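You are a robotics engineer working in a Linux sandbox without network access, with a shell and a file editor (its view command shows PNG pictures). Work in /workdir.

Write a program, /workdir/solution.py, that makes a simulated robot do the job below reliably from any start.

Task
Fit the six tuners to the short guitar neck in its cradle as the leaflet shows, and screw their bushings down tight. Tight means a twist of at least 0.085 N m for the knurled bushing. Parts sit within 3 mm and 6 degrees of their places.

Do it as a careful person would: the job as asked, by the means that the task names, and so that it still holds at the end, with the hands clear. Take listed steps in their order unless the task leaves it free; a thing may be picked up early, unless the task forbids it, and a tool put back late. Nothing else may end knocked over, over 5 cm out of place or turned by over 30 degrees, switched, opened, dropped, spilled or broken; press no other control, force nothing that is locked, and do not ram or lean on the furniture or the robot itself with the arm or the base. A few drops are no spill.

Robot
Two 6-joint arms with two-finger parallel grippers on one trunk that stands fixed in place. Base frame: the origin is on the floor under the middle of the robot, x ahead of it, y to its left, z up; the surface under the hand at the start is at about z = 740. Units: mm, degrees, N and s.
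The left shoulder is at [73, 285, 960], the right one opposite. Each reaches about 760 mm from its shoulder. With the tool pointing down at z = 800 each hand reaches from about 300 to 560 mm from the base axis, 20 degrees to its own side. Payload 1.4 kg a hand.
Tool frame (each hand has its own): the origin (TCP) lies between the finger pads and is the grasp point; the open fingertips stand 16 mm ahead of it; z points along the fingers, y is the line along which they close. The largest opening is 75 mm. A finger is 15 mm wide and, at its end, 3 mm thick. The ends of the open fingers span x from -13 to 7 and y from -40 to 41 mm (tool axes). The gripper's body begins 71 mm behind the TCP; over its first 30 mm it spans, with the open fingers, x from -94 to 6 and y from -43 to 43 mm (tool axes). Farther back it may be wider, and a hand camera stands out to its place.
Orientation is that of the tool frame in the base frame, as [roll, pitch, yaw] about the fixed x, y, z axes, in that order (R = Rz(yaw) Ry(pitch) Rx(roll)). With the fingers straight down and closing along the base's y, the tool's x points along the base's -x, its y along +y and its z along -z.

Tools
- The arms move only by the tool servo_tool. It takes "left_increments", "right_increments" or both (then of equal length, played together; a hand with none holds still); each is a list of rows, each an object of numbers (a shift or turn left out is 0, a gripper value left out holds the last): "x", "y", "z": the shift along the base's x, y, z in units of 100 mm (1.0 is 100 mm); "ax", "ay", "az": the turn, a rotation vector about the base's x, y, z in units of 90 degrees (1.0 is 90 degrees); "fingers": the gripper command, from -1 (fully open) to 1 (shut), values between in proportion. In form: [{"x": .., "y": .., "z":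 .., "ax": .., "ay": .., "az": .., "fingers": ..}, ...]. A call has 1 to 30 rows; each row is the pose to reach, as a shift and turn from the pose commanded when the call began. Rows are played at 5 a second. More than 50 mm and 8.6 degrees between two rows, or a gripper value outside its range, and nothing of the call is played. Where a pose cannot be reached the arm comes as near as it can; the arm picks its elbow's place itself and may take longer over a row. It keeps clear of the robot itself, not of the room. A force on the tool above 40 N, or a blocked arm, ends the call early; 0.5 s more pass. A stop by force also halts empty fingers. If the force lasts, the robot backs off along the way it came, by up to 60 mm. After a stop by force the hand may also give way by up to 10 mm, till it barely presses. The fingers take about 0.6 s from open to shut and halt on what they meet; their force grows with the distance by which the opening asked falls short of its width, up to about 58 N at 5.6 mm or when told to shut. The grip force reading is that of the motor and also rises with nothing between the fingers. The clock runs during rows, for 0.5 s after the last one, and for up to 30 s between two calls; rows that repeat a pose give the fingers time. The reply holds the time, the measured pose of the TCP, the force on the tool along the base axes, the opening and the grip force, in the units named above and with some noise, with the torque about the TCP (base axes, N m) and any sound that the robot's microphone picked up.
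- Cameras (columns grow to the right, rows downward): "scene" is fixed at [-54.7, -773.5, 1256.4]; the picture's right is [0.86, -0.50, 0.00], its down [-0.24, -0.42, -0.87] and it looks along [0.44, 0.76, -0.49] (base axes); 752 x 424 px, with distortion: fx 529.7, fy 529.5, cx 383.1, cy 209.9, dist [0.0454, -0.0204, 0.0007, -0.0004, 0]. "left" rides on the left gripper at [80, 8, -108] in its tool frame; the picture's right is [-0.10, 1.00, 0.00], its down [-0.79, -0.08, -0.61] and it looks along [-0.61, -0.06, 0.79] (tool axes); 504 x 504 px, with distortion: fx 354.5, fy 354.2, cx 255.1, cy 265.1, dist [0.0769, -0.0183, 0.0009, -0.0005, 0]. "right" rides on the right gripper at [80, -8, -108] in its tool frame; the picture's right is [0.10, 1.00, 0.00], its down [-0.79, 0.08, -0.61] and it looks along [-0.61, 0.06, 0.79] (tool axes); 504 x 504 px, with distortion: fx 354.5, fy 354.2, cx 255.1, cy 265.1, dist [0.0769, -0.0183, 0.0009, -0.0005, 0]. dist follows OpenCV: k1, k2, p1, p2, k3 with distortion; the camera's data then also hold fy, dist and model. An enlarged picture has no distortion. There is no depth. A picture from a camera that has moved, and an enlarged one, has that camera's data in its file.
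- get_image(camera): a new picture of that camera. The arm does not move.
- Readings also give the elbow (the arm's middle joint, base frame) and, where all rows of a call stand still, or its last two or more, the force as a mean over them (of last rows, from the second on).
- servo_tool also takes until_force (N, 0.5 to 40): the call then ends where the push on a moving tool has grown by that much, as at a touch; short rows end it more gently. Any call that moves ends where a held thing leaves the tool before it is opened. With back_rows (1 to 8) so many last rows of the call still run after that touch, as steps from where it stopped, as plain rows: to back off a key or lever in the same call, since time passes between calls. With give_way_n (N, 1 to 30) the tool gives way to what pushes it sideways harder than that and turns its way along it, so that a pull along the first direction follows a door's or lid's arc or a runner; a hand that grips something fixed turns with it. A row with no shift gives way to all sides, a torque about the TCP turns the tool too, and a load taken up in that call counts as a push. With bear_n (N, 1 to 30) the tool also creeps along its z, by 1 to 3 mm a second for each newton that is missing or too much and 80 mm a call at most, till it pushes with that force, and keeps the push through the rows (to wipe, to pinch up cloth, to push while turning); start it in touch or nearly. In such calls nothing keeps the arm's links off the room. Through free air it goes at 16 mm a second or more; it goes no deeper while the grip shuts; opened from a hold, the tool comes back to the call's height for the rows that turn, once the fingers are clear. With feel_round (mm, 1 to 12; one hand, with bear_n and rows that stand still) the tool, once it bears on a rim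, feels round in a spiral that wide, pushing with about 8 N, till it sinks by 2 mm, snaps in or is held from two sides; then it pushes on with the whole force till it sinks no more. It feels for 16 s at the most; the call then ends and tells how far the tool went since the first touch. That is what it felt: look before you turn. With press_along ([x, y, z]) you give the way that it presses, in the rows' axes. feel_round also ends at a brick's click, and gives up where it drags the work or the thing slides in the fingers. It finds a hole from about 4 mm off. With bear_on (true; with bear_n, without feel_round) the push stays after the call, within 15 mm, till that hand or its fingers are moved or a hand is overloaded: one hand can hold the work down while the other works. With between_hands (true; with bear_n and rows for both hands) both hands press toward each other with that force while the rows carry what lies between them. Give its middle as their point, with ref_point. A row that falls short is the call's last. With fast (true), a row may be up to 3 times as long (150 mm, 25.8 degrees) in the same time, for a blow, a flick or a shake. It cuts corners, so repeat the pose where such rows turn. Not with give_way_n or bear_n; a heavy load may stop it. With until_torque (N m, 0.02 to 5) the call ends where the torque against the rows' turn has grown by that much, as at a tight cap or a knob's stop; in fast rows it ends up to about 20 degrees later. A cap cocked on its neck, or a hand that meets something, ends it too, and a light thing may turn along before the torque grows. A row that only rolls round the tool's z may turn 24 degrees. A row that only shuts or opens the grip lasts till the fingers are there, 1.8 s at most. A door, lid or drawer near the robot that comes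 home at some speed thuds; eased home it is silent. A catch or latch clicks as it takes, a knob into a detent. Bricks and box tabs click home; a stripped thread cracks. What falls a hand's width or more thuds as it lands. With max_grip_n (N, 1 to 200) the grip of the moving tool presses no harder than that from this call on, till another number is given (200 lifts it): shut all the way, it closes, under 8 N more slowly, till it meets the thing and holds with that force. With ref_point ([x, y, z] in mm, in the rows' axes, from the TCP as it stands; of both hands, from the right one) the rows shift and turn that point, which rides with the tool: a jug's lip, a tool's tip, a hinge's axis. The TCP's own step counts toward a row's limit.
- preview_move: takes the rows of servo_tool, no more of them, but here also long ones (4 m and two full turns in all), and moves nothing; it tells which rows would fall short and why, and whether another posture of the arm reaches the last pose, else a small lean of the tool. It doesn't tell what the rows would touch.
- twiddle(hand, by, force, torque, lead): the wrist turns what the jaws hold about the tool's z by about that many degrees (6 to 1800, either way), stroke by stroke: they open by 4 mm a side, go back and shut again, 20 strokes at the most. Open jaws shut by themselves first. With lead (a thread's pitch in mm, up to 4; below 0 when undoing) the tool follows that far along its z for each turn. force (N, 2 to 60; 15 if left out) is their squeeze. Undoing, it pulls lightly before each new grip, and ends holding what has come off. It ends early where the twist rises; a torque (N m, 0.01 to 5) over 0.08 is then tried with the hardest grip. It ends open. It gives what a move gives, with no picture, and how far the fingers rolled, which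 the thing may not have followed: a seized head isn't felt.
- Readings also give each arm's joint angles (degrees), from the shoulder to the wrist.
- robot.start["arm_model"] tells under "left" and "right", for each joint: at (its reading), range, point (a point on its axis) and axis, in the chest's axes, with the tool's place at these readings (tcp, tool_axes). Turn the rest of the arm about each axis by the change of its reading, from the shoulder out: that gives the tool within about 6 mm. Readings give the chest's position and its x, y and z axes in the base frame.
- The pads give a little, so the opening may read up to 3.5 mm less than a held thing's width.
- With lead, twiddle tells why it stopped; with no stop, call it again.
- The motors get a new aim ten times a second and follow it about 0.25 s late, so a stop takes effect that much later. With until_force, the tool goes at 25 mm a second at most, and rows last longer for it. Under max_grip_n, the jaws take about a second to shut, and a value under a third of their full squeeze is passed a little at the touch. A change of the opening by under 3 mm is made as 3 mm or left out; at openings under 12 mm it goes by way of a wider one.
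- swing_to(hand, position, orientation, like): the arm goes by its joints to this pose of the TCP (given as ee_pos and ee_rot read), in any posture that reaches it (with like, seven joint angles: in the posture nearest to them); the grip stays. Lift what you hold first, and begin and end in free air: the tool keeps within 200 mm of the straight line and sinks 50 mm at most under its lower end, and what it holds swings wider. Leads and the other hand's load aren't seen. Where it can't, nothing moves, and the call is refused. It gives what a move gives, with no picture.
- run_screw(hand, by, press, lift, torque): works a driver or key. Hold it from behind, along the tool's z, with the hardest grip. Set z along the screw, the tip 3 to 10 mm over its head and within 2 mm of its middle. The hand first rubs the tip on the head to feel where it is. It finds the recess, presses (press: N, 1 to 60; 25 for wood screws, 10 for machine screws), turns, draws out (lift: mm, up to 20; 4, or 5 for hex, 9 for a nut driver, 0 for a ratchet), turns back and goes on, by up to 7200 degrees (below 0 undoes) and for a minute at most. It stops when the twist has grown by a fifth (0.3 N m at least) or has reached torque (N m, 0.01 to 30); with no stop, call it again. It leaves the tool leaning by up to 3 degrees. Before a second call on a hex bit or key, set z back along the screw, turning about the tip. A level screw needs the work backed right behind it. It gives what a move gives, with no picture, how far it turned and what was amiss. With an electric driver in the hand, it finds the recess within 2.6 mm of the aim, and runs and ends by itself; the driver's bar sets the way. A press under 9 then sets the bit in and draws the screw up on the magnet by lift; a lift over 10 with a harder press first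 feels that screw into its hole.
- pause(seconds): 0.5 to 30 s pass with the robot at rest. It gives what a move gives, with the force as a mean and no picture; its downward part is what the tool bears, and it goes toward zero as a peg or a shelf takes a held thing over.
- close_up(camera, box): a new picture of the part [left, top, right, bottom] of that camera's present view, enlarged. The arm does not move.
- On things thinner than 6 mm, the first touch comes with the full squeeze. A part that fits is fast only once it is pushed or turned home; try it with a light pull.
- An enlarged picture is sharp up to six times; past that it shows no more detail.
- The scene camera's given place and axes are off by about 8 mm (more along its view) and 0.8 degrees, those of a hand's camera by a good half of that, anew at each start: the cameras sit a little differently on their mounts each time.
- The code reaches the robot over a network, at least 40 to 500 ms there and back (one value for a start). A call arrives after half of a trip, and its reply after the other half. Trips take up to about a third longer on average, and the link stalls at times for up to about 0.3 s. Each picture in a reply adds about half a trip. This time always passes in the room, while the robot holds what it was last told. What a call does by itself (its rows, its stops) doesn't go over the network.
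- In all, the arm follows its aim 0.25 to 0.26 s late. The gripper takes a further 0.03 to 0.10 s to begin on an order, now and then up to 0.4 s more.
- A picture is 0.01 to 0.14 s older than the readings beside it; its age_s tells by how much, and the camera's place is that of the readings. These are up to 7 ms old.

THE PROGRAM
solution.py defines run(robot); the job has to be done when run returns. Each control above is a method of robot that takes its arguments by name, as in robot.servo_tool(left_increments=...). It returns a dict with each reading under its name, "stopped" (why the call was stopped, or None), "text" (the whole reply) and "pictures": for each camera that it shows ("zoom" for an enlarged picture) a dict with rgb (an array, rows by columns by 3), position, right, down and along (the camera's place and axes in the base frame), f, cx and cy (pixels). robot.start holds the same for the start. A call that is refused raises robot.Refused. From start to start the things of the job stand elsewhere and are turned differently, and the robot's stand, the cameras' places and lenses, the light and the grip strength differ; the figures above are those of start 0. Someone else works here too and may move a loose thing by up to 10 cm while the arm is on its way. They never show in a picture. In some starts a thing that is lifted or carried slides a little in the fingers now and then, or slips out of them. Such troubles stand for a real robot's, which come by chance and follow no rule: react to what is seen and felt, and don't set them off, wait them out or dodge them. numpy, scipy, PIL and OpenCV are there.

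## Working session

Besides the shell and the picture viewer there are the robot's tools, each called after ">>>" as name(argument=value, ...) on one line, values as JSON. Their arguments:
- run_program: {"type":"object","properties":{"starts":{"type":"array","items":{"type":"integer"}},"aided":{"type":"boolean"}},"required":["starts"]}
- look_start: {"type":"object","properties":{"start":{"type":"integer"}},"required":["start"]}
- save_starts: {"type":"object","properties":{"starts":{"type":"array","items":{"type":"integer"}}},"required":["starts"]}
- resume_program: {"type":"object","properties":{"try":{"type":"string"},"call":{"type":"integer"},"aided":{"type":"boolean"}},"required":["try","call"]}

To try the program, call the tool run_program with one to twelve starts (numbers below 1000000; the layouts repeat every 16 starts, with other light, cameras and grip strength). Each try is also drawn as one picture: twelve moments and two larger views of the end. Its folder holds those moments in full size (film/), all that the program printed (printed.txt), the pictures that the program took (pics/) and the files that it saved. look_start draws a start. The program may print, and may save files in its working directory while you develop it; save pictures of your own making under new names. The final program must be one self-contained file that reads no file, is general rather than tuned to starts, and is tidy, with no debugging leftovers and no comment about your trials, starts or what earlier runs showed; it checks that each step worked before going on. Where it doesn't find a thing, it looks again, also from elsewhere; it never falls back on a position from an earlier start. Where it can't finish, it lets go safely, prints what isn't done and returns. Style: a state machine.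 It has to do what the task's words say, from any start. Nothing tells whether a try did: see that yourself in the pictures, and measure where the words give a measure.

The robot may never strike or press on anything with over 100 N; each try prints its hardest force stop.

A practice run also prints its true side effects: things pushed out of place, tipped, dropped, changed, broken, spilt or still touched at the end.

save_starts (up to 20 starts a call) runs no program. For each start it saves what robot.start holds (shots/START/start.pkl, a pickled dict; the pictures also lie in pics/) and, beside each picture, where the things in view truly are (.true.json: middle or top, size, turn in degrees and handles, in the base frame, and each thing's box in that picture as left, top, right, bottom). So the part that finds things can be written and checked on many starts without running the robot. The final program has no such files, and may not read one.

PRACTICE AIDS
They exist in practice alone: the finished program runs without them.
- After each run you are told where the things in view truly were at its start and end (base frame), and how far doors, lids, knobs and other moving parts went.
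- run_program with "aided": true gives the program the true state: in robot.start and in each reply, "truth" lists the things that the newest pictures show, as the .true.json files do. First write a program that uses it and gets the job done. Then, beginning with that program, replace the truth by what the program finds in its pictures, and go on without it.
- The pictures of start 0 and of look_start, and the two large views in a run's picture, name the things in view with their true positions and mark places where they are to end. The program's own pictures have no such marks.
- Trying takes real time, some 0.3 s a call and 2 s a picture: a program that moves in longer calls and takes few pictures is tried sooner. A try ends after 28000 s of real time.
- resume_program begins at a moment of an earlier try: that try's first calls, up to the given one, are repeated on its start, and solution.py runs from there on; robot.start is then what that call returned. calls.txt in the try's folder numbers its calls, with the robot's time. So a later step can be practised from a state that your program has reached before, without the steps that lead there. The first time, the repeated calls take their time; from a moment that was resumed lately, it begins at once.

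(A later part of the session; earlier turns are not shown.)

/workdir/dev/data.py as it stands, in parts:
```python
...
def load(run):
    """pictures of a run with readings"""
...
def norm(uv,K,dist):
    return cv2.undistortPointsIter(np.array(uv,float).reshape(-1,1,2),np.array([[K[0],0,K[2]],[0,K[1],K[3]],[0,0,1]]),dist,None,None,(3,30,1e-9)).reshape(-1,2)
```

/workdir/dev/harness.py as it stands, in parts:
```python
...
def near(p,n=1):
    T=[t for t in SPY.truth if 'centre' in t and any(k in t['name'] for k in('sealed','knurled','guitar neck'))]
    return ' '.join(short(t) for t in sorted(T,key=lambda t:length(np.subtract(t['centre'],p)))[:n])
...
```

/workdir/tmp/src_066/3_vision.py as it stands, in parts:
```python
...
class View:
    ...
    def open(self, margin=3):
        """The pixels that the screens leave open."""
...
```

>>> run_program(starts=[305,307,308,309,310,312,313,314,315,316,317,318], aided=false)

```text
start 305: the program ran to its end; ended at 1697 s after 875 calls; force stops 0; side effects: none; picture: runs/066_start305/film.png
truly, at the start (base frame, mm): short guitar neck middle [478.0, 216.0, 753.0], turned -91.0 degrees; sealed tuner middle [272.0, -192.0, 769.0], turned 171.0 degrees; sealed tuner middle [189.0, 12.0, 760.0], turned 29.0 degrees; sealed tuner middle [337.0, -210.0, 769.0], turned 180.0 degrees; sealed tuner middle [398.0, -228.0, 769.0], turned 106.0 degrees; sealed tuner middle [287.0, -312.0, 760.0], turned 85.0 degrees; sealed tuner middle [499.0, -135.0, 760.0], turned 16.0 degrees; knurled bushing middle [204.0, -252.0, 746.0], turned -144.0 degrees; knurled bushing middle [465.0, -302.0, 746.0], turned 110.0 degrees; knurled bushing middle [340.0, -163.0, 755.0], turned -79.0 degrees; knurled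 bushing middle [423.0, -161.0, 755.0], turned -30.0 degrees; knurled bushing middle [393.0, -74.0, 746.0], turned 38.0 degrees; knurled bushing middle [521.0, -220.0, 746.0], turned 137.0 degrees; tuner board middle [357.0, -185.0, 749.0], turned -90.0 degrees; neck cradle middle [317.0, 220.0, 765.0], turned -90.0 degrees; red patch lead middle [439.0, -467.0, 743.0]
truly, at the end (base frame, mm): short guitar neck middle [317.0, 212.0, 790.0], turned -90.0 degrees; sealed tuner middle [278.0, 37.0, 785.0], turned 88.0 degrees; sealed tuner middle [356.0, 36.0, 785.0], turned -94.0 degrees; sealed tuner middle [356.0, -48.0, 785.0], turned -93.0 degrees; sealed tuner middle [278.0, -46.0, 785.0], turned 86.0 degrees; sealed tuner middle [278.0, -4.0, 785.0], turned 86.0 degrees; sealed tuner middle [356.0, -6.0, 785.0], turned -95.0 degrees; knurled bushing middle [293.0, 37.0, 792.0], turned -31.0 degrees; knurled bushing middle [293.0, -5.0, 792.0], turned 142.0 degrees; knurled bushing middle [293.0, -47.0, 792.0], turned -94.0 degrees; knurled bushing middle [341.0, -5.0, 792.0], turned -69.0 degrees; knurled bushing middle [341.0, -47.0, 792.0], turned 22.0 degrees; knurled bushing middle [341.0, 37.0, 792.0], turned 126.0 degrees; red plug middle [419.0, -550.0, 746.0], turned 90.0 degrees; red patch lead middle [439.0, -467.0, 743.0]; carton middle [317.0, 710.0, 750.0], turned 0.0 degrees
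All six tuners are fitted and their bushings are tight.

start 307: the program ran to its end; ended at 1819 s after 963 calls; force stops 0; side effects: none; picture: runs/066_start307/film.png
truly, at the start (base frame, mm): short guitar neck middle [459.0, 227.0, 753.0], turned -91.0 degrees; sealed tuner middle [196.0, -18.0, 760.0], turned 94.0 degrees; sealed tuner middle [355.0, -365.0, 760.0], turned 50.0 degrees; sealed tuner middle [337.0, -210.0, 769.0], turned 180.0 degrees; sealed tuner middle [377.0, -210.0, 769.0], turned 180.0 degrees; sealed tuner middle [239.0, -285.0, 760.0], turned -14.0 degrees; sealed tuner middle [518.0, -203.0, 760.0], turned 48.0 degrees; knurled bushing middle [183.0, -213.0, 746.0], turned -38.0 degrees; knurled bushing middle [588.0, -266.0, 746.0], turned 62.0 degrees; knurled bushing middle [353.0, -103.0, 746.0], turned 69.0 degrees; knurled bushing middle [388.0, -73.0, 746.0], turned -33.0 degrees; knurled bushing middle [391.0, -112.0, 746.0], turned 27.0 degrees; knurled bushing middle [524.0, -108.0, 746.0], turned -66.0 degrees; tuner board middle [357.0, -185.0, 749.0], turned -90.0 degrees; neck cradle middle [317.0, 220.0, 765.0], turned -90.0 degrees; red patch lead middle [439.0, -467.0, 743.0]
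truly, at the end (base frame, mm): short guitar neck middle [318.0, 212.0, 790.0], turned -90.0 degrees; sealed tuner middle [279.0, -4.0, 785.0], turned 86.0 degrees; sealed tuner middle [279.0, -46.0, 785.0], turned 86.0 degrees; sealed tuner middle [357.0, -48.0, 785.0], turned -94.0 degrees; sealed tuner middle [357.0, -6.0, 785.0], turned -94.0 degrees; sealed tuner middle [357.0, 36.0, 785.0], turned -94.0 degrees; sealed tuner middle [279.0, 38.0, 785.0], turned 86.0 degrees; knurled bushing middle [294.0, -5.0, 792.0], turned -58.0 degrees; knurled bushing middle [294.0, 37.0, 792.0], turned 43.0 degrees; knurled bushing middle [294.0, -47.0, 792.0], turned 46.0 degrees; knurled bushing middle [342.0, -47.0, 792.0], turned -38.0 degrees; knurled bushing middle [342.0, -5.0, 792.0], turned -7.0 degrees; knurled bushing middle [342.0, 37.0, 792.0], turned -72.0 degrees; red plug middle [419.0, -550.0, 746.0], turned 90.0 degrees; red patch lead middle [439.0, -467.0, 743.0]; red plug middle [459.0, -550.0, 746.0], turned 86.0 degrees
Trouble in FETCH: the jaws closed on 0 mm instead of 13
All six tuners are fitted and their bushings are tight.

start 308: the program ran to its end; ended at 1467 s after 888 calls; force stops 0; side effects: none; picture: runs/066_start308/film.png
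truly, at the start (base frame, mm): short guitar neck middle [473.0, 210.0, 753.0], turned -95.0 degrees; sealed tuner middle [298.0, -286.0, 749.0], turned 47.0 degrees; sealed tuner middle [199.0, -193.0, 760.0], turned -3.0 degrees; sealed tuner middle [337.0, -210.0, 769.0], turned -180.0 degrees; sealed tuner middle [377.0, -210.0, 769.0], turned -180.0 degrees; sealed tuner middle [348.0, -293.0, 760.0], turned 38.0 degrees; sealed tuner middle [442.0, -146.0, 769.0], turned 128.0 degrees; knurled bushing middle [241.0, 76.0, 746.0], turned 135.0 degrees; knurled bushing middle [603.0, -213.0, 746.0], turned 156.0 degrees; knurled bushing middle [337.0, -149.0, 755.0], turned 90.0 degrees; knurled bushing middle [368.0, -110.0, 746.0], turned 100.0 degrees; knurled bushing middle [368.0, -152.0, 755.0], turned -157.0 degrees; knurled bushing middle [532.0, -130.0, 746.0], turned 79.0 degrees; neck cradle middle [317.0, 220.0, 765.0], turned -90.0 degrees; red plug middle [419.0, -550.0, 746.0], turned 90.0 degrees; red patch lead middle [439.0, -466.0, 743.0]
truly, at the end (base frame, mm): short guitar neck middle [317.0, 212.0, 790.0], turned -90.0 degrees; sealed tuner middle [355.0, 36.0, 785.0], turned -94.0 degrees; sealed tuner middle [277.0, -4.0, 785.0], turned 86.0 degrees; sealed tuner middle [355.0, -48.0, 785.0], turned -94.0 degrees; sealed tuner middle [355.0, -6.0, 785.0], turned -94.0 degrees; sealed tuner middle [277.0, -46.0, 785.0], turned 86.0 degrees; sealed tuner middle [277.0, 38.0, 785.0], turned 86.0 degrees; knurled bushing middle [292.0, 37.0, 792.0], turned 111.0 degrees; knurled bushing middle [292.0, -5.0, 792.0], turned -148.0 degrees; knurled bushing middle [292.0, -47.0, 792.0], turned 50.0 degrees; knurled bushing middle [340.0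, -47.0, 792.0], turned 106.0 degrees; knurled bushing middle [340.0, -5.0, 792.0], turned -133.0 degrees; knurled bushing middle [340.0, 37.0, 792.0], turned 27.0 degrees; red plug middle [419.0, -550.0, 746.0], turned 90.0 degrees; red patch lead middle [439.0, -466.0, 743.0]; red plug middle [459.0, -550.0, 746.0], turned 86.0 degrees
All six tuners are fitted and their bushings are tight.

start 309: the program ran to its end; ended at 1580 s after 943 calls; force stops 0; side effects: none; picture: runs/066_start309/film.png
truly, at the start (base frame, mm): short guitar neck middle [569.0, 259.0, 753.0], turned -84.0 degrees; sealed tuner middle [393.0, -269.0, 760.0], turned -50.0 degrees; sealed tuner middle [300.0, 1.0, 760.0], turned 115.0 degrees; sealed tuner middle [437.0, -160.0, 769.0], turned -180.0 degrees; sealed tuner middle [477.0, -160.0, 769.0], turned -180.0 degrees; sealed tuner middle [376.0, -171.0, 769.0], turned -81.0 degrees; sealed tuner middle [602.0, -109.0, 762.0], turned -141.0 degrees; knurled bushing middle [315.0, 229.0, 746.0], turned 96.0 degrees; knurled bushing middle [708.0, -85.0, 746.0], turned 16.0 degrees; knurled bushing middle [465.0, -50.0, 746.0], turned -29.0 degrees; knurled bushing middle [428.0, -106.0, 755.0], turned -134.0 degrees; knurled bushing middle [504.0, -96.0, 755.0], turned 169.0 degrees; knurled bushing middle [615.0, -162.0, 746.0], turned -65.0 degrees; neck cradle middle [417.0, 270.0, 765.0], turned -90.0 degrees; red plug middle [519.0, -500.0, 746.0], turned 90.0 degrees; red patch lead middle [539.0, -416.0, 743.0]
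truly, at the end (base frame, mm): short guitar neck middle [416.0, 261.0, 790.0], turned -90.0 degrees; sealed tuner middle [455.0, 43.0, 785.0], turned -94.0 degrees; sealed tuner middle [377.0, 45.0, 785.0], turned 86.0 degrees; sealed tuner middle [377.0, 87.0, 785.0], turned 85.0 degrees; sealed tuner middle [377.0, 3.0, 785.0], turned 86.0 degrees; sealed tuner middle [454.0, 1.0, 785.0], turned -94.0 degrees; sealed tuner middle [455.0, 85.0, 785.0], turned -94.0 degrees; knurled bushing middle [392.0, 86.0, 792.0], turned 115.0 degrees; knurled bushing middle [440.0, 86.0, 792.0], turned 19.0 degrees; knurled bushing middle [392.0, 2.0, 792.0], turned -66.0 degrees; knurled bushing middle [439.0, 2.0, 792.0], turned -91.0 degrees; knurled bushing middle [392.0, 44.0, 792.0], turned 160.0 degrees; knurled bushing middle [440.0, 44.0, 792.0], turned -67.0 degrees; red plug middle [519.0, -500.0, 746.0], turned 90.0 degrees; neck cradle middle [416.0, 269.0, 765.0], turned -90.0 degrees; red patch lead middle [539.0, -416.0, 743.0]
Trouble in FETCH: the jaws closed on 0 mm instead of 13
All six tuners are fitted and their bushings are tight.

start 310: the program ran to its end; ended at 1766 s after 936 calls; force stops 0; side effects: none; picture: runs/066_start310/film.png
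truly, at the start (base frame, mm): short guitar neck middle [529.0, 351.0, 753.0], turned -89.0 degrees; sealed tuner middle [380.0, -188.0, 760.0], turned 0.0 degrees; sealed tuner middle [501.0, -220.0, 760.0], turned -54.0 degrees; sealed tuner middle [437.0, -110.0, 769.0], turned 180.0 degrees; sealed tuner middle [477.0, -110.0, 769.0], turned 180.0 degrees; sealed tuner middle [292.0, -34.0, 760.0], turned 164.0 degrees; sealed tuner middle [579.0, -97.0, 769.0], turned -4.0 degrees; knurled bushing middle [314.0, 130.0, 746.0], turned 90.0 degrees; knurled bushing middle [623.0, 30.0, 746.0], turned -147.0 degrees; knurled bushing middle [525.0, 14.0, 746.0], turned 43.0 degrees; knurled bushing middle [477.0, -49.0, 755.0], turned 90.0 degrees; knurled bushing middle [517.0, -49.0, 755.0], turned 90.0 degrees; knurled bushing middle [607.0, -25.0, 746.0], turned -175.0 degrees; neck cradle middle [417.0, 320.0, 765.0], turned -90.0 degrees; red plug middle [519.0, -450.0, 746.0], turned 90.0 degrees; red patch lead middle [539.0, -367.0, 743.0]
truly, at the end (base frame, mm): short guitar neck middle [418.0, 312.0, 790.0], turned -90.0 degrees; sealed tuner middle [380.0, 54.0, 785.0], turned 86.0 degrees; sealed tuner middle [458.0, 52.0, 785.0], turned -94.0 degrees; sealed tuner middle [379.0, 96.0, 785.0], turned 86.0 degrees; sealed tuner middle [379.0, 138.0, 785.0], turned 86.0 degrees; sealed tuner middle [457.0, 136.0, 785.0], turned -94.0 degrees; sealed tuner middle [457.0, 94.0, 785.0], turned -93.0 degrees; knurled bushing middle [395.0, 53.0, 792.0], turned 65.0 degrees; knurled bushing middle [442.0, 137.0, 792.0], turned -170.0 degrees; knurled bushing middle [443.0, 53.0, 792.0], turned 68.0 degrees; knurled bushing middle [394.0, 95.0, 792.0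], turned 98.0 degrees; knurled bushing middle [442.0, 95.0, 792.0], turned 102.0 degrees; knurled bushing middle [394.0, 137.0, 792.0], turned 77.0 degrees; neck cradle middle [418.0, 320.0, 765.0], turned -90.0 degrees; red plug middle [519.0, -450.0, 746.0], turned 90.0 degrees; red plug middle [559.0, -450.0, 746.0], turned 86.0 degrees
Trouble in FETCH: there is no clear way for the right arm
All six tuners are fitted and their bushings are tight.

start 312: the program ran to its end; ended at 2010 s after 959 calls; force stops 0; side effects: none; picture: runs/066_start312/film.png
truly, at the start (base frame, mm): short guitar neck middle [523.0, 279.0, 753.0], turned -96.0 degrees; sealed tuner middle [238.0, -4.0, 760.0], turned 7.0 degrees; sealed tuner middle [350.0, -266.0, 760.0], turned 27.0 degrees; sealed tuner middle [387.0, -160.0, 769.0], turned 180.0 degrees; sealed tuner middle [424.0, -161.0, 769.0], turned 1.0 degrees; sealed tuner middle [543.0, -242.0, 760.0], turned 177.0 degrees; sealed tuner middle [573.0, -101.0, 760.0], turned -137.0 degrees; knurled bushing middle [292.0, 38.0, 746.0], turned -161.0 degrees; knurled bushing middle [234.0, -142.0, 746.0], turned 26.0 degrees; knurled bushing middle [408.0, -56.0, 746.0], turned 122.0 degrees; knurled bushing middle [459.0, -107.0, 755.0], turned 142.0 degrees; knurled bushing middle [378.0, -108.0, 755.0], turned -79.0 degrees; knurled bushing middle [506.0, -56.0, 746.0], turned -77.0 degrees; neck cradle middle [367.0, 270.0, 765.0], turned -90.0 degrees; tuner board middle [407.0, -135.0, 749.0], turned -90.0 degrees; tuner leaflet middle [719.0, 145.0, 873.0], turned -90.0 degrees
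truly, at the end (base frame, mm): short guitar neck middle [367.0, 262.0, 790.0], turned -90.0 degrees; sealed tuner middle [330.0, 88.0, 785.0], turned 87.0 degrees; sealed tuner middle [330.0, 45.0, 785.0], turned 87.0 degrees; sealed tuner middle [408.0, 44.0, 785.0], turned -94.0 degrees; sealed tuner middle [330.0, 4.0, 785.0], turned 86.0 degrees; sealed tuner middle [408.0, 2.0, 785.0], turned -93.0 degrees; sealed tuner middle [408.0, 86.0, 785.0], turned -94.0 degrees; knurled bushing middle [393.0, 87.0, 792.0], turned -143.0 degrees; knurled bushing middle [345.0, 3.0, 792.0], turned 20.0 degrees; knurled bushing middle [393.0, 45.0, 792.0], turned 145.0 degrees; knurled bushing middle [345.0, 45.0, 792.0], turned 106.0 degrees; knurled bushing middle [393.0, 3.0, 792.0], turned -43.0 degrees; knurled bushing middle [345.0, 87.0, 792.0], turned -30.0 degrees; red plug middle [469.0, -500.0, 746.0], turned 90.0 degrees; red patch lead middle [489.0, -417.0, 743.0]; red plug middle [509.0, -500.0, 746.0], turned 86.0 degrees
Trouble in SEAT_TUNER: the tuner has slid in the fingers
Trouble in SEAT_TUNER: the tuner won't go into its place
All six tuners are fitted and their bushings are tight.

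start 313: the program ran to its end; ended at 2903 s after 1571 calls; force stops 0; side effects: none; picture: runs/066_start313/film.png
truly, at the start (base frame, mm): short guitar neck middle [491.0, 256.0, 753.0], turned -93.0 degrees; sealed tuner middle [683.0, -214.0, 760.0], turned -46.0 degrees; sealed tuner middle [359.0, -314.0, 760.0], turned -124.0 degrees; sealed tuner middle [387.0, -210.0, 769.0], turned -180.0 degrees; sealed tuner middle [455.0, -199.0, 769.0], turned -76.0 degrees; sealed tuner middle [243.0, -233.0, 760.0], turned -97.0 degrees; sealed tuner middle [570.0, -194.0, 760.0], turned 55.0 degrees; knurled bushing middle [580.0, -84.0, 746.0], turned 118.0 degrees; knurled bushing middle [569.0, -4.0, 746.0], turned 122.0 degrees; knurled bushing middle [446.0, -137.0, 755.0], turned -135.0 degrees; knurled bushing middle [455.0, -87.0, 746.0], turned -87.0 degrees; knurled bushing middle [423.0, -97.0, 746.0], turned -135.0 degrees; knurled bushing middle [492.0, -138.0, 755.0], turned -21.0 degrees; neck cradle middle [367.0, 220.0, 765.0], turned -90.0 degrees; tuner board middle [407.0, -185.0, 749.0], turned -90.0 degrees
truly, at the end (base frame, mm): short guitar neck middle [367.0, 211.0, 790.0], turned -90.0 degrees; sealed tuner middle [329.0, -5.0, 785.0], turned 86.0 degrees; sealed tuner middle [406.0, 35.0, 785.0], turned -94.0 degrees; sealed tuner middle [407.0, -49.0, 785.0], turned -94.0 degrees; sealed tuner middle [407.0, -7.0, 785.0], turned -94.0 degrees; sealed tuner middle [329.0, -47.0, 785.0], turned 86.0 degrees; sealed tuner middle [329.0, 37.0, 785.0], turned 87.0 degrees; knurled bushing middle [344.0, 36.0, 792.0], turned 47.0 degrees; knurled bushing middle [344.0, -6.0, 792.0], turned 160.0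 degrees; knurled bushing middle [344.0, -48.0, 792.0], turned -142.0 degrees; knurled bushing middle [392.0, -6.0, 792.0], turned -110.0 degrees; knurled bushing middle [392.0, -48.0, 792.0], turned -165.0 degrees; knurled bushing middle [391.0, 36.0, 792.0], turned -49.0 degrees; red plug middle [469.0, -550.0, 746.0], turned 90.0 degrees; carton middle [367.0, 710.0, 750.0], turned 0.0 degrees; red patch lead middle [489.0, -466.0, 743.0]
Trouble in SEAT_TUNER: the tuner won't go into its place
Trouble in SEAT_TUNER: the tuner won't go into its place
Trouble in SEAT_TUNER: the tuner won't go into its place
Trouble in SET_BUSHING: the bushing won't go into its place
Trouble in SET_BUSHING: the bushing won't go into its place
Trouble in SET_BUSHING: the bushing won't go into its place
All six tuners are fitted and their bushings are tight.

start 314: the program ran to its end; ended at 1926 s after 1037 calls; force stops 0; side effects: none; picture: runs/066_start314/film.png
truly, at the start (base frame, mm): short guitar neck middle [469.0, 261.0, 753.0], turned -90.0 degrees; sealed tuner middle [284.0, -257.0, 760.0], turned 161.0 degrees; sealed tuner middle [432.0, -309.0, 760.0], turned 85.0 degrees; sealed tuner middle [337.0, -160.0, 769.0], turned -180.0 degrees; sealed tuner middle [377.0, -160.0, 769.0], turned -180.0 degrees; sealed tuner middle [542.0, 31.0, 760.0], turned -166.0 degrees; sealed tuner middle [496.0, -64.0, 760.0], turned 88.0 degrees; knurled bushing middle [226.0, -34.0, 746.0], turned 10.0 degrees; knurled bushing middle [437.0, -203.0, 747.0], turned 73.0 degrees; knurled bushing middle [332.0, -46.0, 747.0], turned -126.0 degrees; knurled bushing middle [399.0, -47.0, 746.0], turned 79.0 degrees; knurled bushing middle [408.0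, -128.0, 755.0], turned 175.0 degrees; knurled bushing middle [513.0, -125.0, 746.0], turned 8.0 degrees; tuner board middle [357.0, -135.0, 749.0], turned -90.0 degrees; neck cradle middle [317.0, 270.0, 765.0], turned -90.0 degrees; red patch lead middle [439.0, -416.0, 743.0]
truly, at the end (base frame, mm): short guitar neck middle [317.0, 262.0, 790.0], turned -90.0 degrees; sealed tuner middle [356.0, 86.0, 785.0], turned -94.0 degrees; sealed tuner middle [278.0, 4.0, 785.0], turned 86.0 degrees; sealed tuner middle [278.0, 46.0, 785.0], turned 86.0 degrees; sealed tuner middle [356.0, 2.0, 785.0], turned -94.0 degrees; sealed tuner middle [356.0, 44.0, 785.0], turned -94.0 degrees; sealed tuner middle [278.0, 88.0, 785.0], turned 86.0 degrees; knurled bushing middle [293.0, 3.0, 792.0], turned -125.0 degrees; knurled bushing middle [293.0, 87.0, 792.0], turned 35.0 degrees; knurled bushing middle [341.0, 87.0, 792.0], turned 103.0 degrees; knurled bushing middle [341.0, 45.0, 792.0], turned 77.0 degrees; knurled bushing middle [341.0, 3.0, 792.0], turned 142.0 degrees; knurled bushing middle [293.0, 45.0, 792.0], turned -13.0 degrees; red plug middle [419.0, -500.0, 746.0], turned 90.0 degrees; red patch lead middle [439.0, -416.0, 743.0]; red plug middle [459.0, -500.0, 746.0], turned 86.0 degrees
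Trouble in SEAT_TUNER: the tuner has slid in the fingers
All six tuners are fitted and their bushings are tight.

start 315: the program ran to its end; ended at 2117 s after 1054 calls; force stops 0; side effects: none; picture: runs/066_start315/film.png
truly, at the start (base frame, mm): short guitar neck middle [573.0, 121.0, 753.0], turned -90.0 degrees; sealed tuner middle [586.0, -416.0, 760.0], turned -143.0 degrees; sealed tuner middle [307.0, -165.0, 760.0], turned -109.0 degrees; sealed tuner middle [437.0, -310.0, 769.0], turned 180.0 degrees; sealed tuner middle [477.0, -310.0, 769.0], turned 180.0 degrees; sealed tuner middle [431.0, -426.0, 760.0], turned -79.0 degrees; sealed tuner middle [591.0, -323.0, 763.0], turned 165.0 degrees; knurled bushing middle [450.0, -466.0, 746.0], turned 153.0 degrees; knurled bushing middle [315.0, -101.0, 746.0], turned -145.0 degrees; knurled bushing middle [424.0, -218.0, 747.0], turned -58.0 degrees; knurled bushing middle [477.0, -249.0, 755.0], turned 90.0 degrees; knurled bushing middle [517.0, -249.0, 755.0], turned 90.0 degrees; knurled bushing middle [613.0, -221.0, 746.0], turned 170.0 degrees; neck cradle middle [417.0, 120.0, 765.0], turned -90.0 degrees; tuner board middle [457.0, -285.0, 749.0], turned -90.0 degrees; red patch lead middle [539.0, -567.0, 743.0]
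truly, at the end (base frame, mm): short guitar neck middle [417.0, 111.0, 790.0], turned -90.0 degrees; sealed tuner middle [378.0, -147.0, 785.0], turned 86.0 degrees; sealed tuner middle [456.0, -65.0, 785.0], turned -94.0 degrees; sealed tuner middle [456.0, -149.0, 785.0], turned -94.0 degrees; sealed tuner middle [456.0, -107.0, 785.0], turned -94.0 degrees; sealed tuner middle [378.0, -105.0, 785.0], turned 86.0 degrees; sealed tuner middle [378.0, -63.0, 785.0], turned 86.0 degrees; knurled bushing middle [441.0, -147.0, 792.0], turned 100.0 degrees; knurled bushing middle [393.0, -148.0, 792.0], turned 162.0 degrees; knurled bushing middle [393.0, -106.0, 792.0], turned 100.0 degrees; knurled bushing middle [441.0, -105.0, 792.0], turned 74.0 degrees; knurled bushing middle [441.0, -63.0, 792.0], turned -46.0 degrees; knurled bushing middle [393.0, -64.0, 792.0], turned -126.0 degrees; carton middle [417.0, 610.0, 750.0], turned 0.0 degrees; shipping box right front ear middle [368.0, 719.0, 741.0], turned to -0.0 degrees (shut 90.0, open 0.0); tuner board middle [455.0, -289.0, 749.0], turned -89.0 degrees
truly, parts that move: shipping box right side turns from 90 (shut) to 0 (open) degrees: 0 at the start, 0 to 0 on the way, 0 at the end; shipping box right front ear turns from 90 (shut) to 0 (open) degrees: -0 at the start, -0 to -0 on the way, -0 at the end
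All six tuners are fitted and their bushings are tight.

start 316: the program ran to its end; ended at 1692 s after 923 calls; force stops 0; side effects: none; picture: runs/066_start316/film.png
truly, at the start (base frame, mm): short guitar neck middle [468.0, 258.0, 753.0], turned -91.0 degrees; sealed tuner middle [191.0, 66.0, 760.0], turned -4.0 degrees; sealed tuner middle [258.0, -263.0, 760.0], turned -10.0 degrees; sealed tuner middle [323.0, -185.0, 769.0], turned -156.0 degrees; sealed tuner middle [377.0, -160.0, 769.0], turned 180.0 degrees; sealed tuner middle [529.0, -237.0, 760.0], turned 111.0 degrees; sealed tuner middle [513.0, -88.0, 760.0], turned 36.0 degrees; knurled bushing middle [180.0, -118.0, 746.0], turned -30.0 degrees; knurled bushing middle [236.0, 200.0, 746.0], turned -53.0 degrees; knurled bushing middle [357.0, -52.0, 746.0], turned -89.0 degrees; knurled bushing middle [399.0, -34.0, 746.0], turned 159.0 degrees; knurled bushing middle [370.0, -107.0, 755.0], turned 136.0 degrees; knurled bushing middle [457.0, -99.0, 755.0], turned 90.0 degrees; tuner board middle [357.0, -135.0, 749.0], turned -90.0 degrees; neck cradle middle [317.0, 270.0, 765.0], turned -90.0 degrees; red patch lead middle [439.0, -417.0, 743.0]
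truly, at the end (base frame, mm): short guitar neck middle [317.0, 262.0, 790.0], turned -90.0 degrees; sealed tuner middle [356.0, 86.0, 785.0], turned -94.0 degrees; sealed tuner middle [356.0, 44.0, 785.0], turned -94.0 degrees; sealed tuner middle [278.0, 4.0, 785.0], turned 86.0 degrees; sealed tuner middle [356.0, 2.0, 785.0], turned -94.0 degrees; sealed tuner middle [278.0, 88.0, 785.0], turned 86.0 degrees; sealed tuner middle [278.0, 46.0, 785.0], turned 86.0 degrees; knurled bushing middle [293.0, 45.0, 792.0], turned -112.0 degrees; knurled bushing middle [293.0, 87.0, 792.0], turned -100.0 degrees; knurled bushing middle [341.0, 45.0, 792.0], turned 158.0 degrees; knurled bushing middle [341.0, 3.0, 792.0], turned 0.0 degrees; knurled bushing middle [293.0, 3.0, 792.0], turned -156.0 degrees; knurled bushing middle [341.0, 87.0, 792.0], turned 60.0 degrees; red plug middle [419.0, -500.0, 746.0], turned 90.0 degrees; red patch lead middle [439.0, -417.0, 743.0]; red plug middle [459.0, -500.0, 746.0], turned 86.0 degrees
All six tuners are fitted and their bushings are tight.

start 317: the program ran to its end; ended at 4138 s after 1726 calls; force stops 0; side effects: none; picture: runs/066_start317/film.png
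truly, at the start (base frame, mm): short guitar neck middle [566.0, 180.0, 753.0], turned -97.0 degrees; sealed tuner middle [367.0, -169.0, 769.0], turned 37.0 degrees; sealed tuner middle [708.0, -308.0, 760.0], turned 125.0 degrees; sealed tuner middle [437.0, -260.0, 769.0], turned 180.0 degrees; sealed tuner middle [498.0, -284.0, 769.0], turned 72.0 degrees; sealed tuner middle [328.0, -80.0, 760.0], turned 35.0 degrees; sealed tuner middle [631.0, -204.0, 760.0], turned -63.0 degrees; knurled bushing middle [759.0, -302.0, 746.0], turned -97.0 degrees; knurled bushing middle [293.0, -283.0, 746.0], turned -34.0 degrees; knurled bushing middle [492.0, -236.0, 755.0], turned -32.0 degrees; knurled bushing middle [456.0, -154.0, 746.0], turned -42.0 degrees; knurled bushing middle [517.0, -144.0, 746.0], turned -85.0 degrees; knurled bushing middle [606.0, -253.0, 746.0], turned -61.0 degrees; neck cradle middle [417.0, 170.0, 765.0], turned -90.0 degrees; tuner board middle [457.0, -235.0, 749.0], turned -90.0 degrees; red plug middle [519.0, -600.0, 746.0], turned 90.0 degrees
truly, at the end (base frame, mm): short guitar neck middle [566.0, 180.0, 753.0], turned -97.0 degrees; sealed tuner middle [378.0, -55.0, 785.0], turned 89.0 degrees; sealed tuner middle [240.0, -52.0, 754.0], turned 118.0 degrees; sealed tuner middle [378.0, -97.0, 785.0], turned 90.0 degrees; sealed tuner middle [377.0, -12.0, 785.0], turned 90.0 degrees; sealed tuner middle [456.0, -97.0, 785.0], turned -90.0 degrees; sealed tuner middle [455.0, -54.0, 785.0], turned -90.0 degrees; knurled bushing middle [759.0, -302.0, 746.0], turned -97.0 degrees; knurled bushing middle [492.0, -236.0, 755.0], turned -32.0 degrees; knurled bushing middle [456.0, -154.0, 746.0], turned -42.0 degrees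; knurled bushing middle [517.0, -144.0, 746.0], turned -85.0 degrees; knurled bushing middle [606.0, -253.0, 746.0], turned -61.0 degrees; carton middle [417.0, 660.0, 750.0], turned 0.0 degrees; red plug middle [519.0, -600.0, 746.0], turned 90.0 degrees; shipping box right front ear middle [368.0, 769.0, 741.0], turned to -0.0 degrees (shut 90.0, open 0.0); red patch lead middle [539.0, -517.0, 743.0]
truly, parts that move: shipping box right side turns from 90 (shut) to 0 (open) degrees: 0 at the start, 0 to 0 on the way, 0 at the end; shipping box right front ear turns from 90 (shut) to 0 (open) degrees: -0 at the start, -0 to -0 on the way, -0 at the end; shipping box right back ear turns from 90 (shut) to 0 (open) degrees: 0 at the start, 0 to 0 on the way, 0 at the end; shipping box right lid wing turns from 90 (shut) to 0 (open) degrees: 0 at the start, 0 to 0 on the way, 0 at the end; shipping box front wall turns from 90 (shut) to 0 (open) degrees: -0 at the start, -0 to -0 on the way, -0 at the end
Trouble in CARRY: the right arm was stopped: stopped in row 18 (right hand): the held thing left the tool; the commanded pose is now the measured one
Trouble in SEAT_TUNER: the cradle or the neck is not where it was
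Trouble in SEAT_TUNER: the cradle or the neck is not where it was
Trouble in SEAT_TUNER: the cradle or the neck is not where it was
Not done: 1 tuners not in their pockets, 1 neck not in its seat, 6 bushings not screwed tight

start 318: the program ran to its end; ended at 1659 s after 881 calls; force stops 0; side effects: none; picture: runs/066_start318/film.png
truly, at the start (base frame, mm): short guitar neck middle [602.0, 124.0, 753.0], turned -92.0 degrees; sealed tuner middle [291.0, -230.0, 760.0], turned -25.0 degrees; sealed tuner middle [461.0, -450.0, 760.0], turned -71.0 degrees; sealed tuner middle [437.0, -310.0, 769.0], turned 180.0 degrees; sealed tuner middle [477.0, -310.0, 769.0], turned 180.0 degrees; sealed tuner middle [716.0, -376.0, 760.0], turned -59.0 degrees; sealed tuner middle [557.0, -310.0, 769.0], turned 180.0 degrees; knurled bushing middle [527.0, -135.0, 746.0], turned -127.0 degrees; knurled bushing middle [388.0, -396.0, 746.0], turned -159.0 degrees; knurled bushing middle [437.0, -249.0, 755.0], turned 90.0 degrees; knurled bushing middle [466.0, -209.0, 746.0], turned -150.0 degrees; knurled bushing middle [510.0, -197.0, 746.0], turned -87.0 degrees; knurled bushing middle [608.0, -308.0, 746.0], turned -103.0 degrees; neck cradle middle [417.0, 120.0, 765.0], turned -90.0 degrees; red patch lead middle [539.0, -567.0, 743.0]; red plug middle [519.0, -650.0, 746.0], turned 90.0 degrees
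truly, at the end (base frame, mm): short guitar neck middle [418.0, 111.0, 790.0], turned -90.0 degrees; sealed tuner middle [379.0, -105.0, 785.0], turned 87.0 degrees; sealed tuner middle [457.0, -148.0, 785.0], turned -94.0 degrees; sealed tuner middle [457.0, -107.0, 785.0], turned -94.0 degrees; sealed tuner middle [379.0, -147.0, 785.0], turned 86.0 degrees; sealed tuner middle [379.0, -63.0, 785.0], turned 86.0 degrees; sealed tuner middle [457.0, -64.0, 785.0], turned -94.0 degrees; knurled bushing middle [442.0, -63.0, 792.0], turned -104.0 degrees; knurled bushing middle [442.0, -147.0, 792.0], turned 162.0 degrees; knurled bushing middle [394.0, -64.0, 792.0], turned 54.0 degrees; knurled bushing middle [394.0, -148.0, 792.0], turned -144.0 degrees; knurled bushing middle [442.0, -105.0, 792.0], turned -86.0 degrees; knurled bushing middle [394.0, -106.0, 792.0], turned -84.0 degrees; carton middle [417.0, 610.0, 750.0], turned 0.0 degrees; shipping box right front ear middle [368.0, 719.0, 741.0], turned to -0.0 degrees (shut 90.0, open 0.0); tuner board middle [457.0, -285.0, 749.0], turned -90.0 degrees
truly, parts that move: shipping box right front ear turns from 90 (shut) to 0 (open) degrees: -0 at the start, -0 to -0 on the way, -0 at the end
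All six tuners are fitted and their bushings are tight.
```

```bash
cd /workdir; ls runs/066_start317 runs/066_start317/film; ls runs/066_start317/pics | wc -l; ls runs/066_start317/pics | head -20; head -5 runs/066_start317/calls.txt | cut -c1-250; grep -n "left the tool" runs/066_start317/calls.txt | cut -c1-300; ls dev
```

```text
runs/066_start317:
calls.txt
film
film.png
pics
printed.txt
solution.py

runs/066_start317/film:
00_0s.png
01_79s.png
02_187s.png
03_359s.png
04_697s.png
05_960s.png
06_1487s.png
07_2044s.png
08_2657s.png
09_3108s.png
10_3625s.png
11_4138s.png
2108
000_left.json
000_left.png
000_right.json
000_right.png
000_scene.json
000_scene.png
006_zoom.json
006_zoom.png
008_zoom.json
008_zoom.png
009_zoom.json
009_zoom.png
012_zoom.json
012_zoom.png
013_zoom.json
013_zoom.png
015_zoom.json
015_zoom.png
016_zoom.json
016_zoom.png
1 0.8 s swing_to
2 1.6 s swing_to
3 4.1 s servo_tool
4 6.0 s servo_tool
5 6.1 s close_up
__pycache__
a1.py
a2.py
a3.py
a4.py
a5.py
a6.py
build.py
collect0.py
collect1.py
collect2.py
data.py
dv.py
e1.py
e2.py
e3.py
e4.py
e5.py
e6.py
e7.py
e_tmp.py
ed.py
edge.py
f1.py
f2.py
f3.py
f4.py
f5.py
f6.py
f7.py
f8.py
go.py
harness.py
kin.py
layouts.py
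lint.py
m.py
mont.py
mot.py
off.py
p1.py
p2.py
p3.py
p4.py
plot.py
rect.py
rect2.py
rv.py
s1.py
sf.py
sfit.py
sfm1.py
sfm2.py
sfm3.py
shapes.py
show.py
t1.py
t2.py
t3.py
t4.py
t5.py
t6.py
t7.py
u1.py
u2.py
u3.py
u4.py
u5.py
v1.py
v2.py
v3.py
v4.py
v5.py
v6.py
vis.py
w1.py
w2.py
w3.py
w4.py
w5.py
w6.py
w7.py
w8.py
x1.py
x2.py
x3.py
x4.py
x5.py
x6.py
xlib.py
xp.py
y1.py
y2.py
y3.py
y4.py
z1.py
z2.py
z3.py
```

View /workdir/runs/066_start317/film.png

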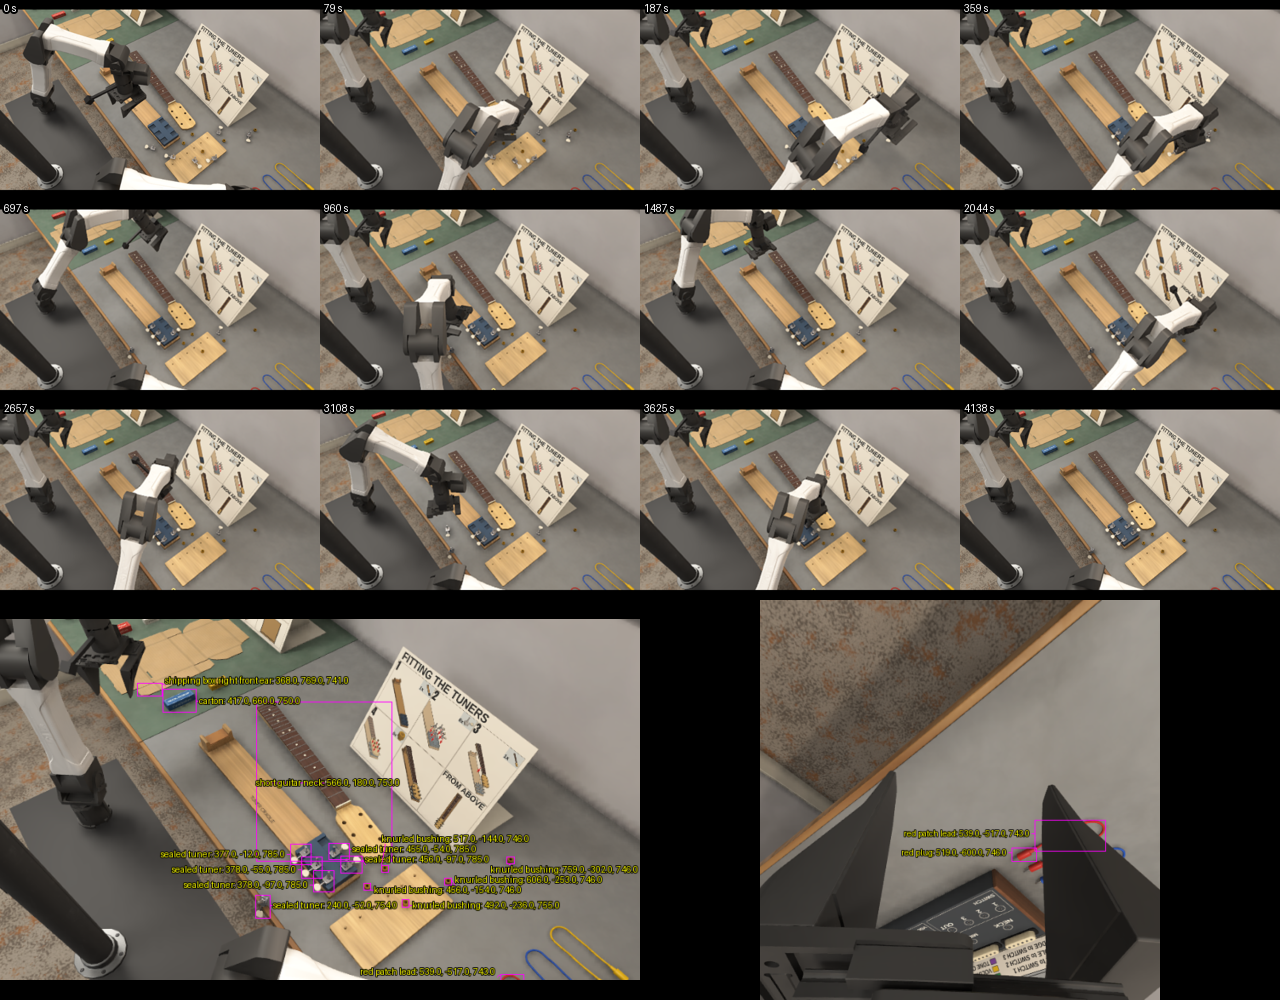

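```bash
cd /workdir; cat > dev/near.py <<'E'
"""python3 near.py run x y z [from] : list pictures of a final run in which a point shows; montage of crops"""
import sys,json,glob,numpy as np,cv2
run=sys.argv[1]; P=np.array(sys.argv[2:5],float); first=int(sys.argv[5]) if len(sys.argv)>5 else 0; last=int(sys.argv[6]) if len(sys.argv)>6 else 99999
out=[]
for f in sorted(glob.glob('/workdir/runs/%s/pics/*_zoom.json'%run),key=lambda s:int(s.split('/')[-1].split('_')[0])):
    n=int(f.split('/')[-1].split('_')[0])
    if n<first or n>last: continue
    d=json.load(open(f)); 
    if not out and n==first: print(d)
    d=d.get('camera',d) if 'position' not in d else d
    v=P-np.array(d['position']); z=v@d['along']
    if z<=0: continue
    fx=d.get('f',d.get('fx'))
    u,w=d['cx']+fx*(v@d['right'])/z,d['cy']+fx*(v@d['down'])/z
    if 0<u<504 and 0<w<504: out.append((n,round(fx),round(u),round(w),round(np.linalg.norm(v)),round(np.degrees(np.arccos(-v[2]/np.linalg.norm(v))))))
print(len(out)); print([o for o in out if o[1]>600][:40]); print([o for o in out if o[1]<=600][:25])
E
cat runs/066_start317/pics/008_zoom.json | cut -c1-600; python3 dev/near.py 066_start317 240 -52 754 150; sed -n 1,120p src/3_vision.py | grep -n "def \|class " 
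```

```text
{"position": [275.7, 85.8, 998.6], "right": [0.7718, 0.6352, 0.0302], "down": [0.31, -0.4173, 0.8542], "along": [0.5552, -0.6499, -0.5191], "f": 365.7, "cx": 254.6, "cy": 264.7, "age_s": 0.045}
{'position': [484.4, -295.7, 998.9], 'right': [-0.1504, 0.9866, -0.0626], 'down': [0.4247, 0.1216, 0.8971], 'along': [0.8928, 0.1083, -0.4372], 'f': 365.7, 'cx': 254.6, 'cy': 264.7, 'age_s': 0.018}
79
[(179, 998, 375, 301, 264, 47), (313, 2137, 198, 283, 460, 51), (343, 1674, 375, 228, 371, 34), (425, 1814, 3, 277, 451, 50), (594, 1096, 266, 281, 247, 46), (596, 1112, 170, 262, 247, 46), (597, 1032, 241, 345, 246, 46), (612, 1754, 231, 320, 370, 48), (657, 1894, 215, 314, 437, 61), (859, 1061, 200, 124, 251, 27), (868, 1028, 184, 144, 251, 28), (898, 1456, 244, 328, 300, 43), (1162, 1516, 21, 221, 374, 34), (1166, 1527, 24, 200, 375, 34), (1174, 1534, 264, 304, 335, 19), (1297, 1290, 254, 250, 295, 57), (1298, 1210, 212, 315, 295, 57), (1299, 1194, 251, 326, 295, 56), (1314, 2137, 221, 293, 478, 63), (1322, 1493, 234, 308, 317, 47), (1679, 1614, 187, 311, 337, 30), (1694, 1724, 313, 294, 428, 63)]
[(157, 366, 382, 404, 398, 40), (169, 366, 307, 313, 252, 49), (196, 366, 430, 403, 394, 63), (306, 479, 436, 350, 340, 46), (308, 366, 335, 326, 459, 51), (326, 366, 336, 431, 393, 40), (342, 366, 372, 355, 371, 34), (349, 366, 368, 450, 419, 43), (353, 366, 377, 435, 417, 42), (358, 366, 432, 330, 392, 38), (362, 366, 275, 242, 338, 20), (389, 366, 49, 390, 492, 52), (391, 366, 174, 344, 475, 53), (489, 366, 396, 287, 434, 60), (524, 366, 198, 61, 246, 27), (547, 366, 421, 321, 516, 66), (557, 366, 370, 414, 431, 52), (589, 366, 119, 497, 389, 47), (593, 366, 87, 185, 247, 46), (610, 366, 255, 317, 370, 48), (655, 366, 97, 289, 437, 61), (698, 366, 136, 443, 619, 66), (793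, 366, 89, 392, 765, 74), (816, 366, 411, 417, 387, 54), (832, 366, 362, 103, 216, 28)]
9:def box(low, high):
13:def lathe(*rings, sides=24):
19:def slab(outline, *levels):
27:def rounded(low, high, radius):
33:def edge(a, b, n1, n2, colour, sharp, spacing):
41:def rim(centre, radius, up, colour):
48:class Shape:
54:    def __init__(self, solids, spacing=1.0, marks=(), matte=True, berth=0):
75:    def depth(self, points):
79:    def hides(self, points, eye, grown=-0.05):
90:class Thing:
91:    def __init__(self, shape, T):
95:    def position(self):
99:class View:
102:    def __init__(self, picture, arm):
112:    def past(self, things):
120:    def open(self, margin=3):
```

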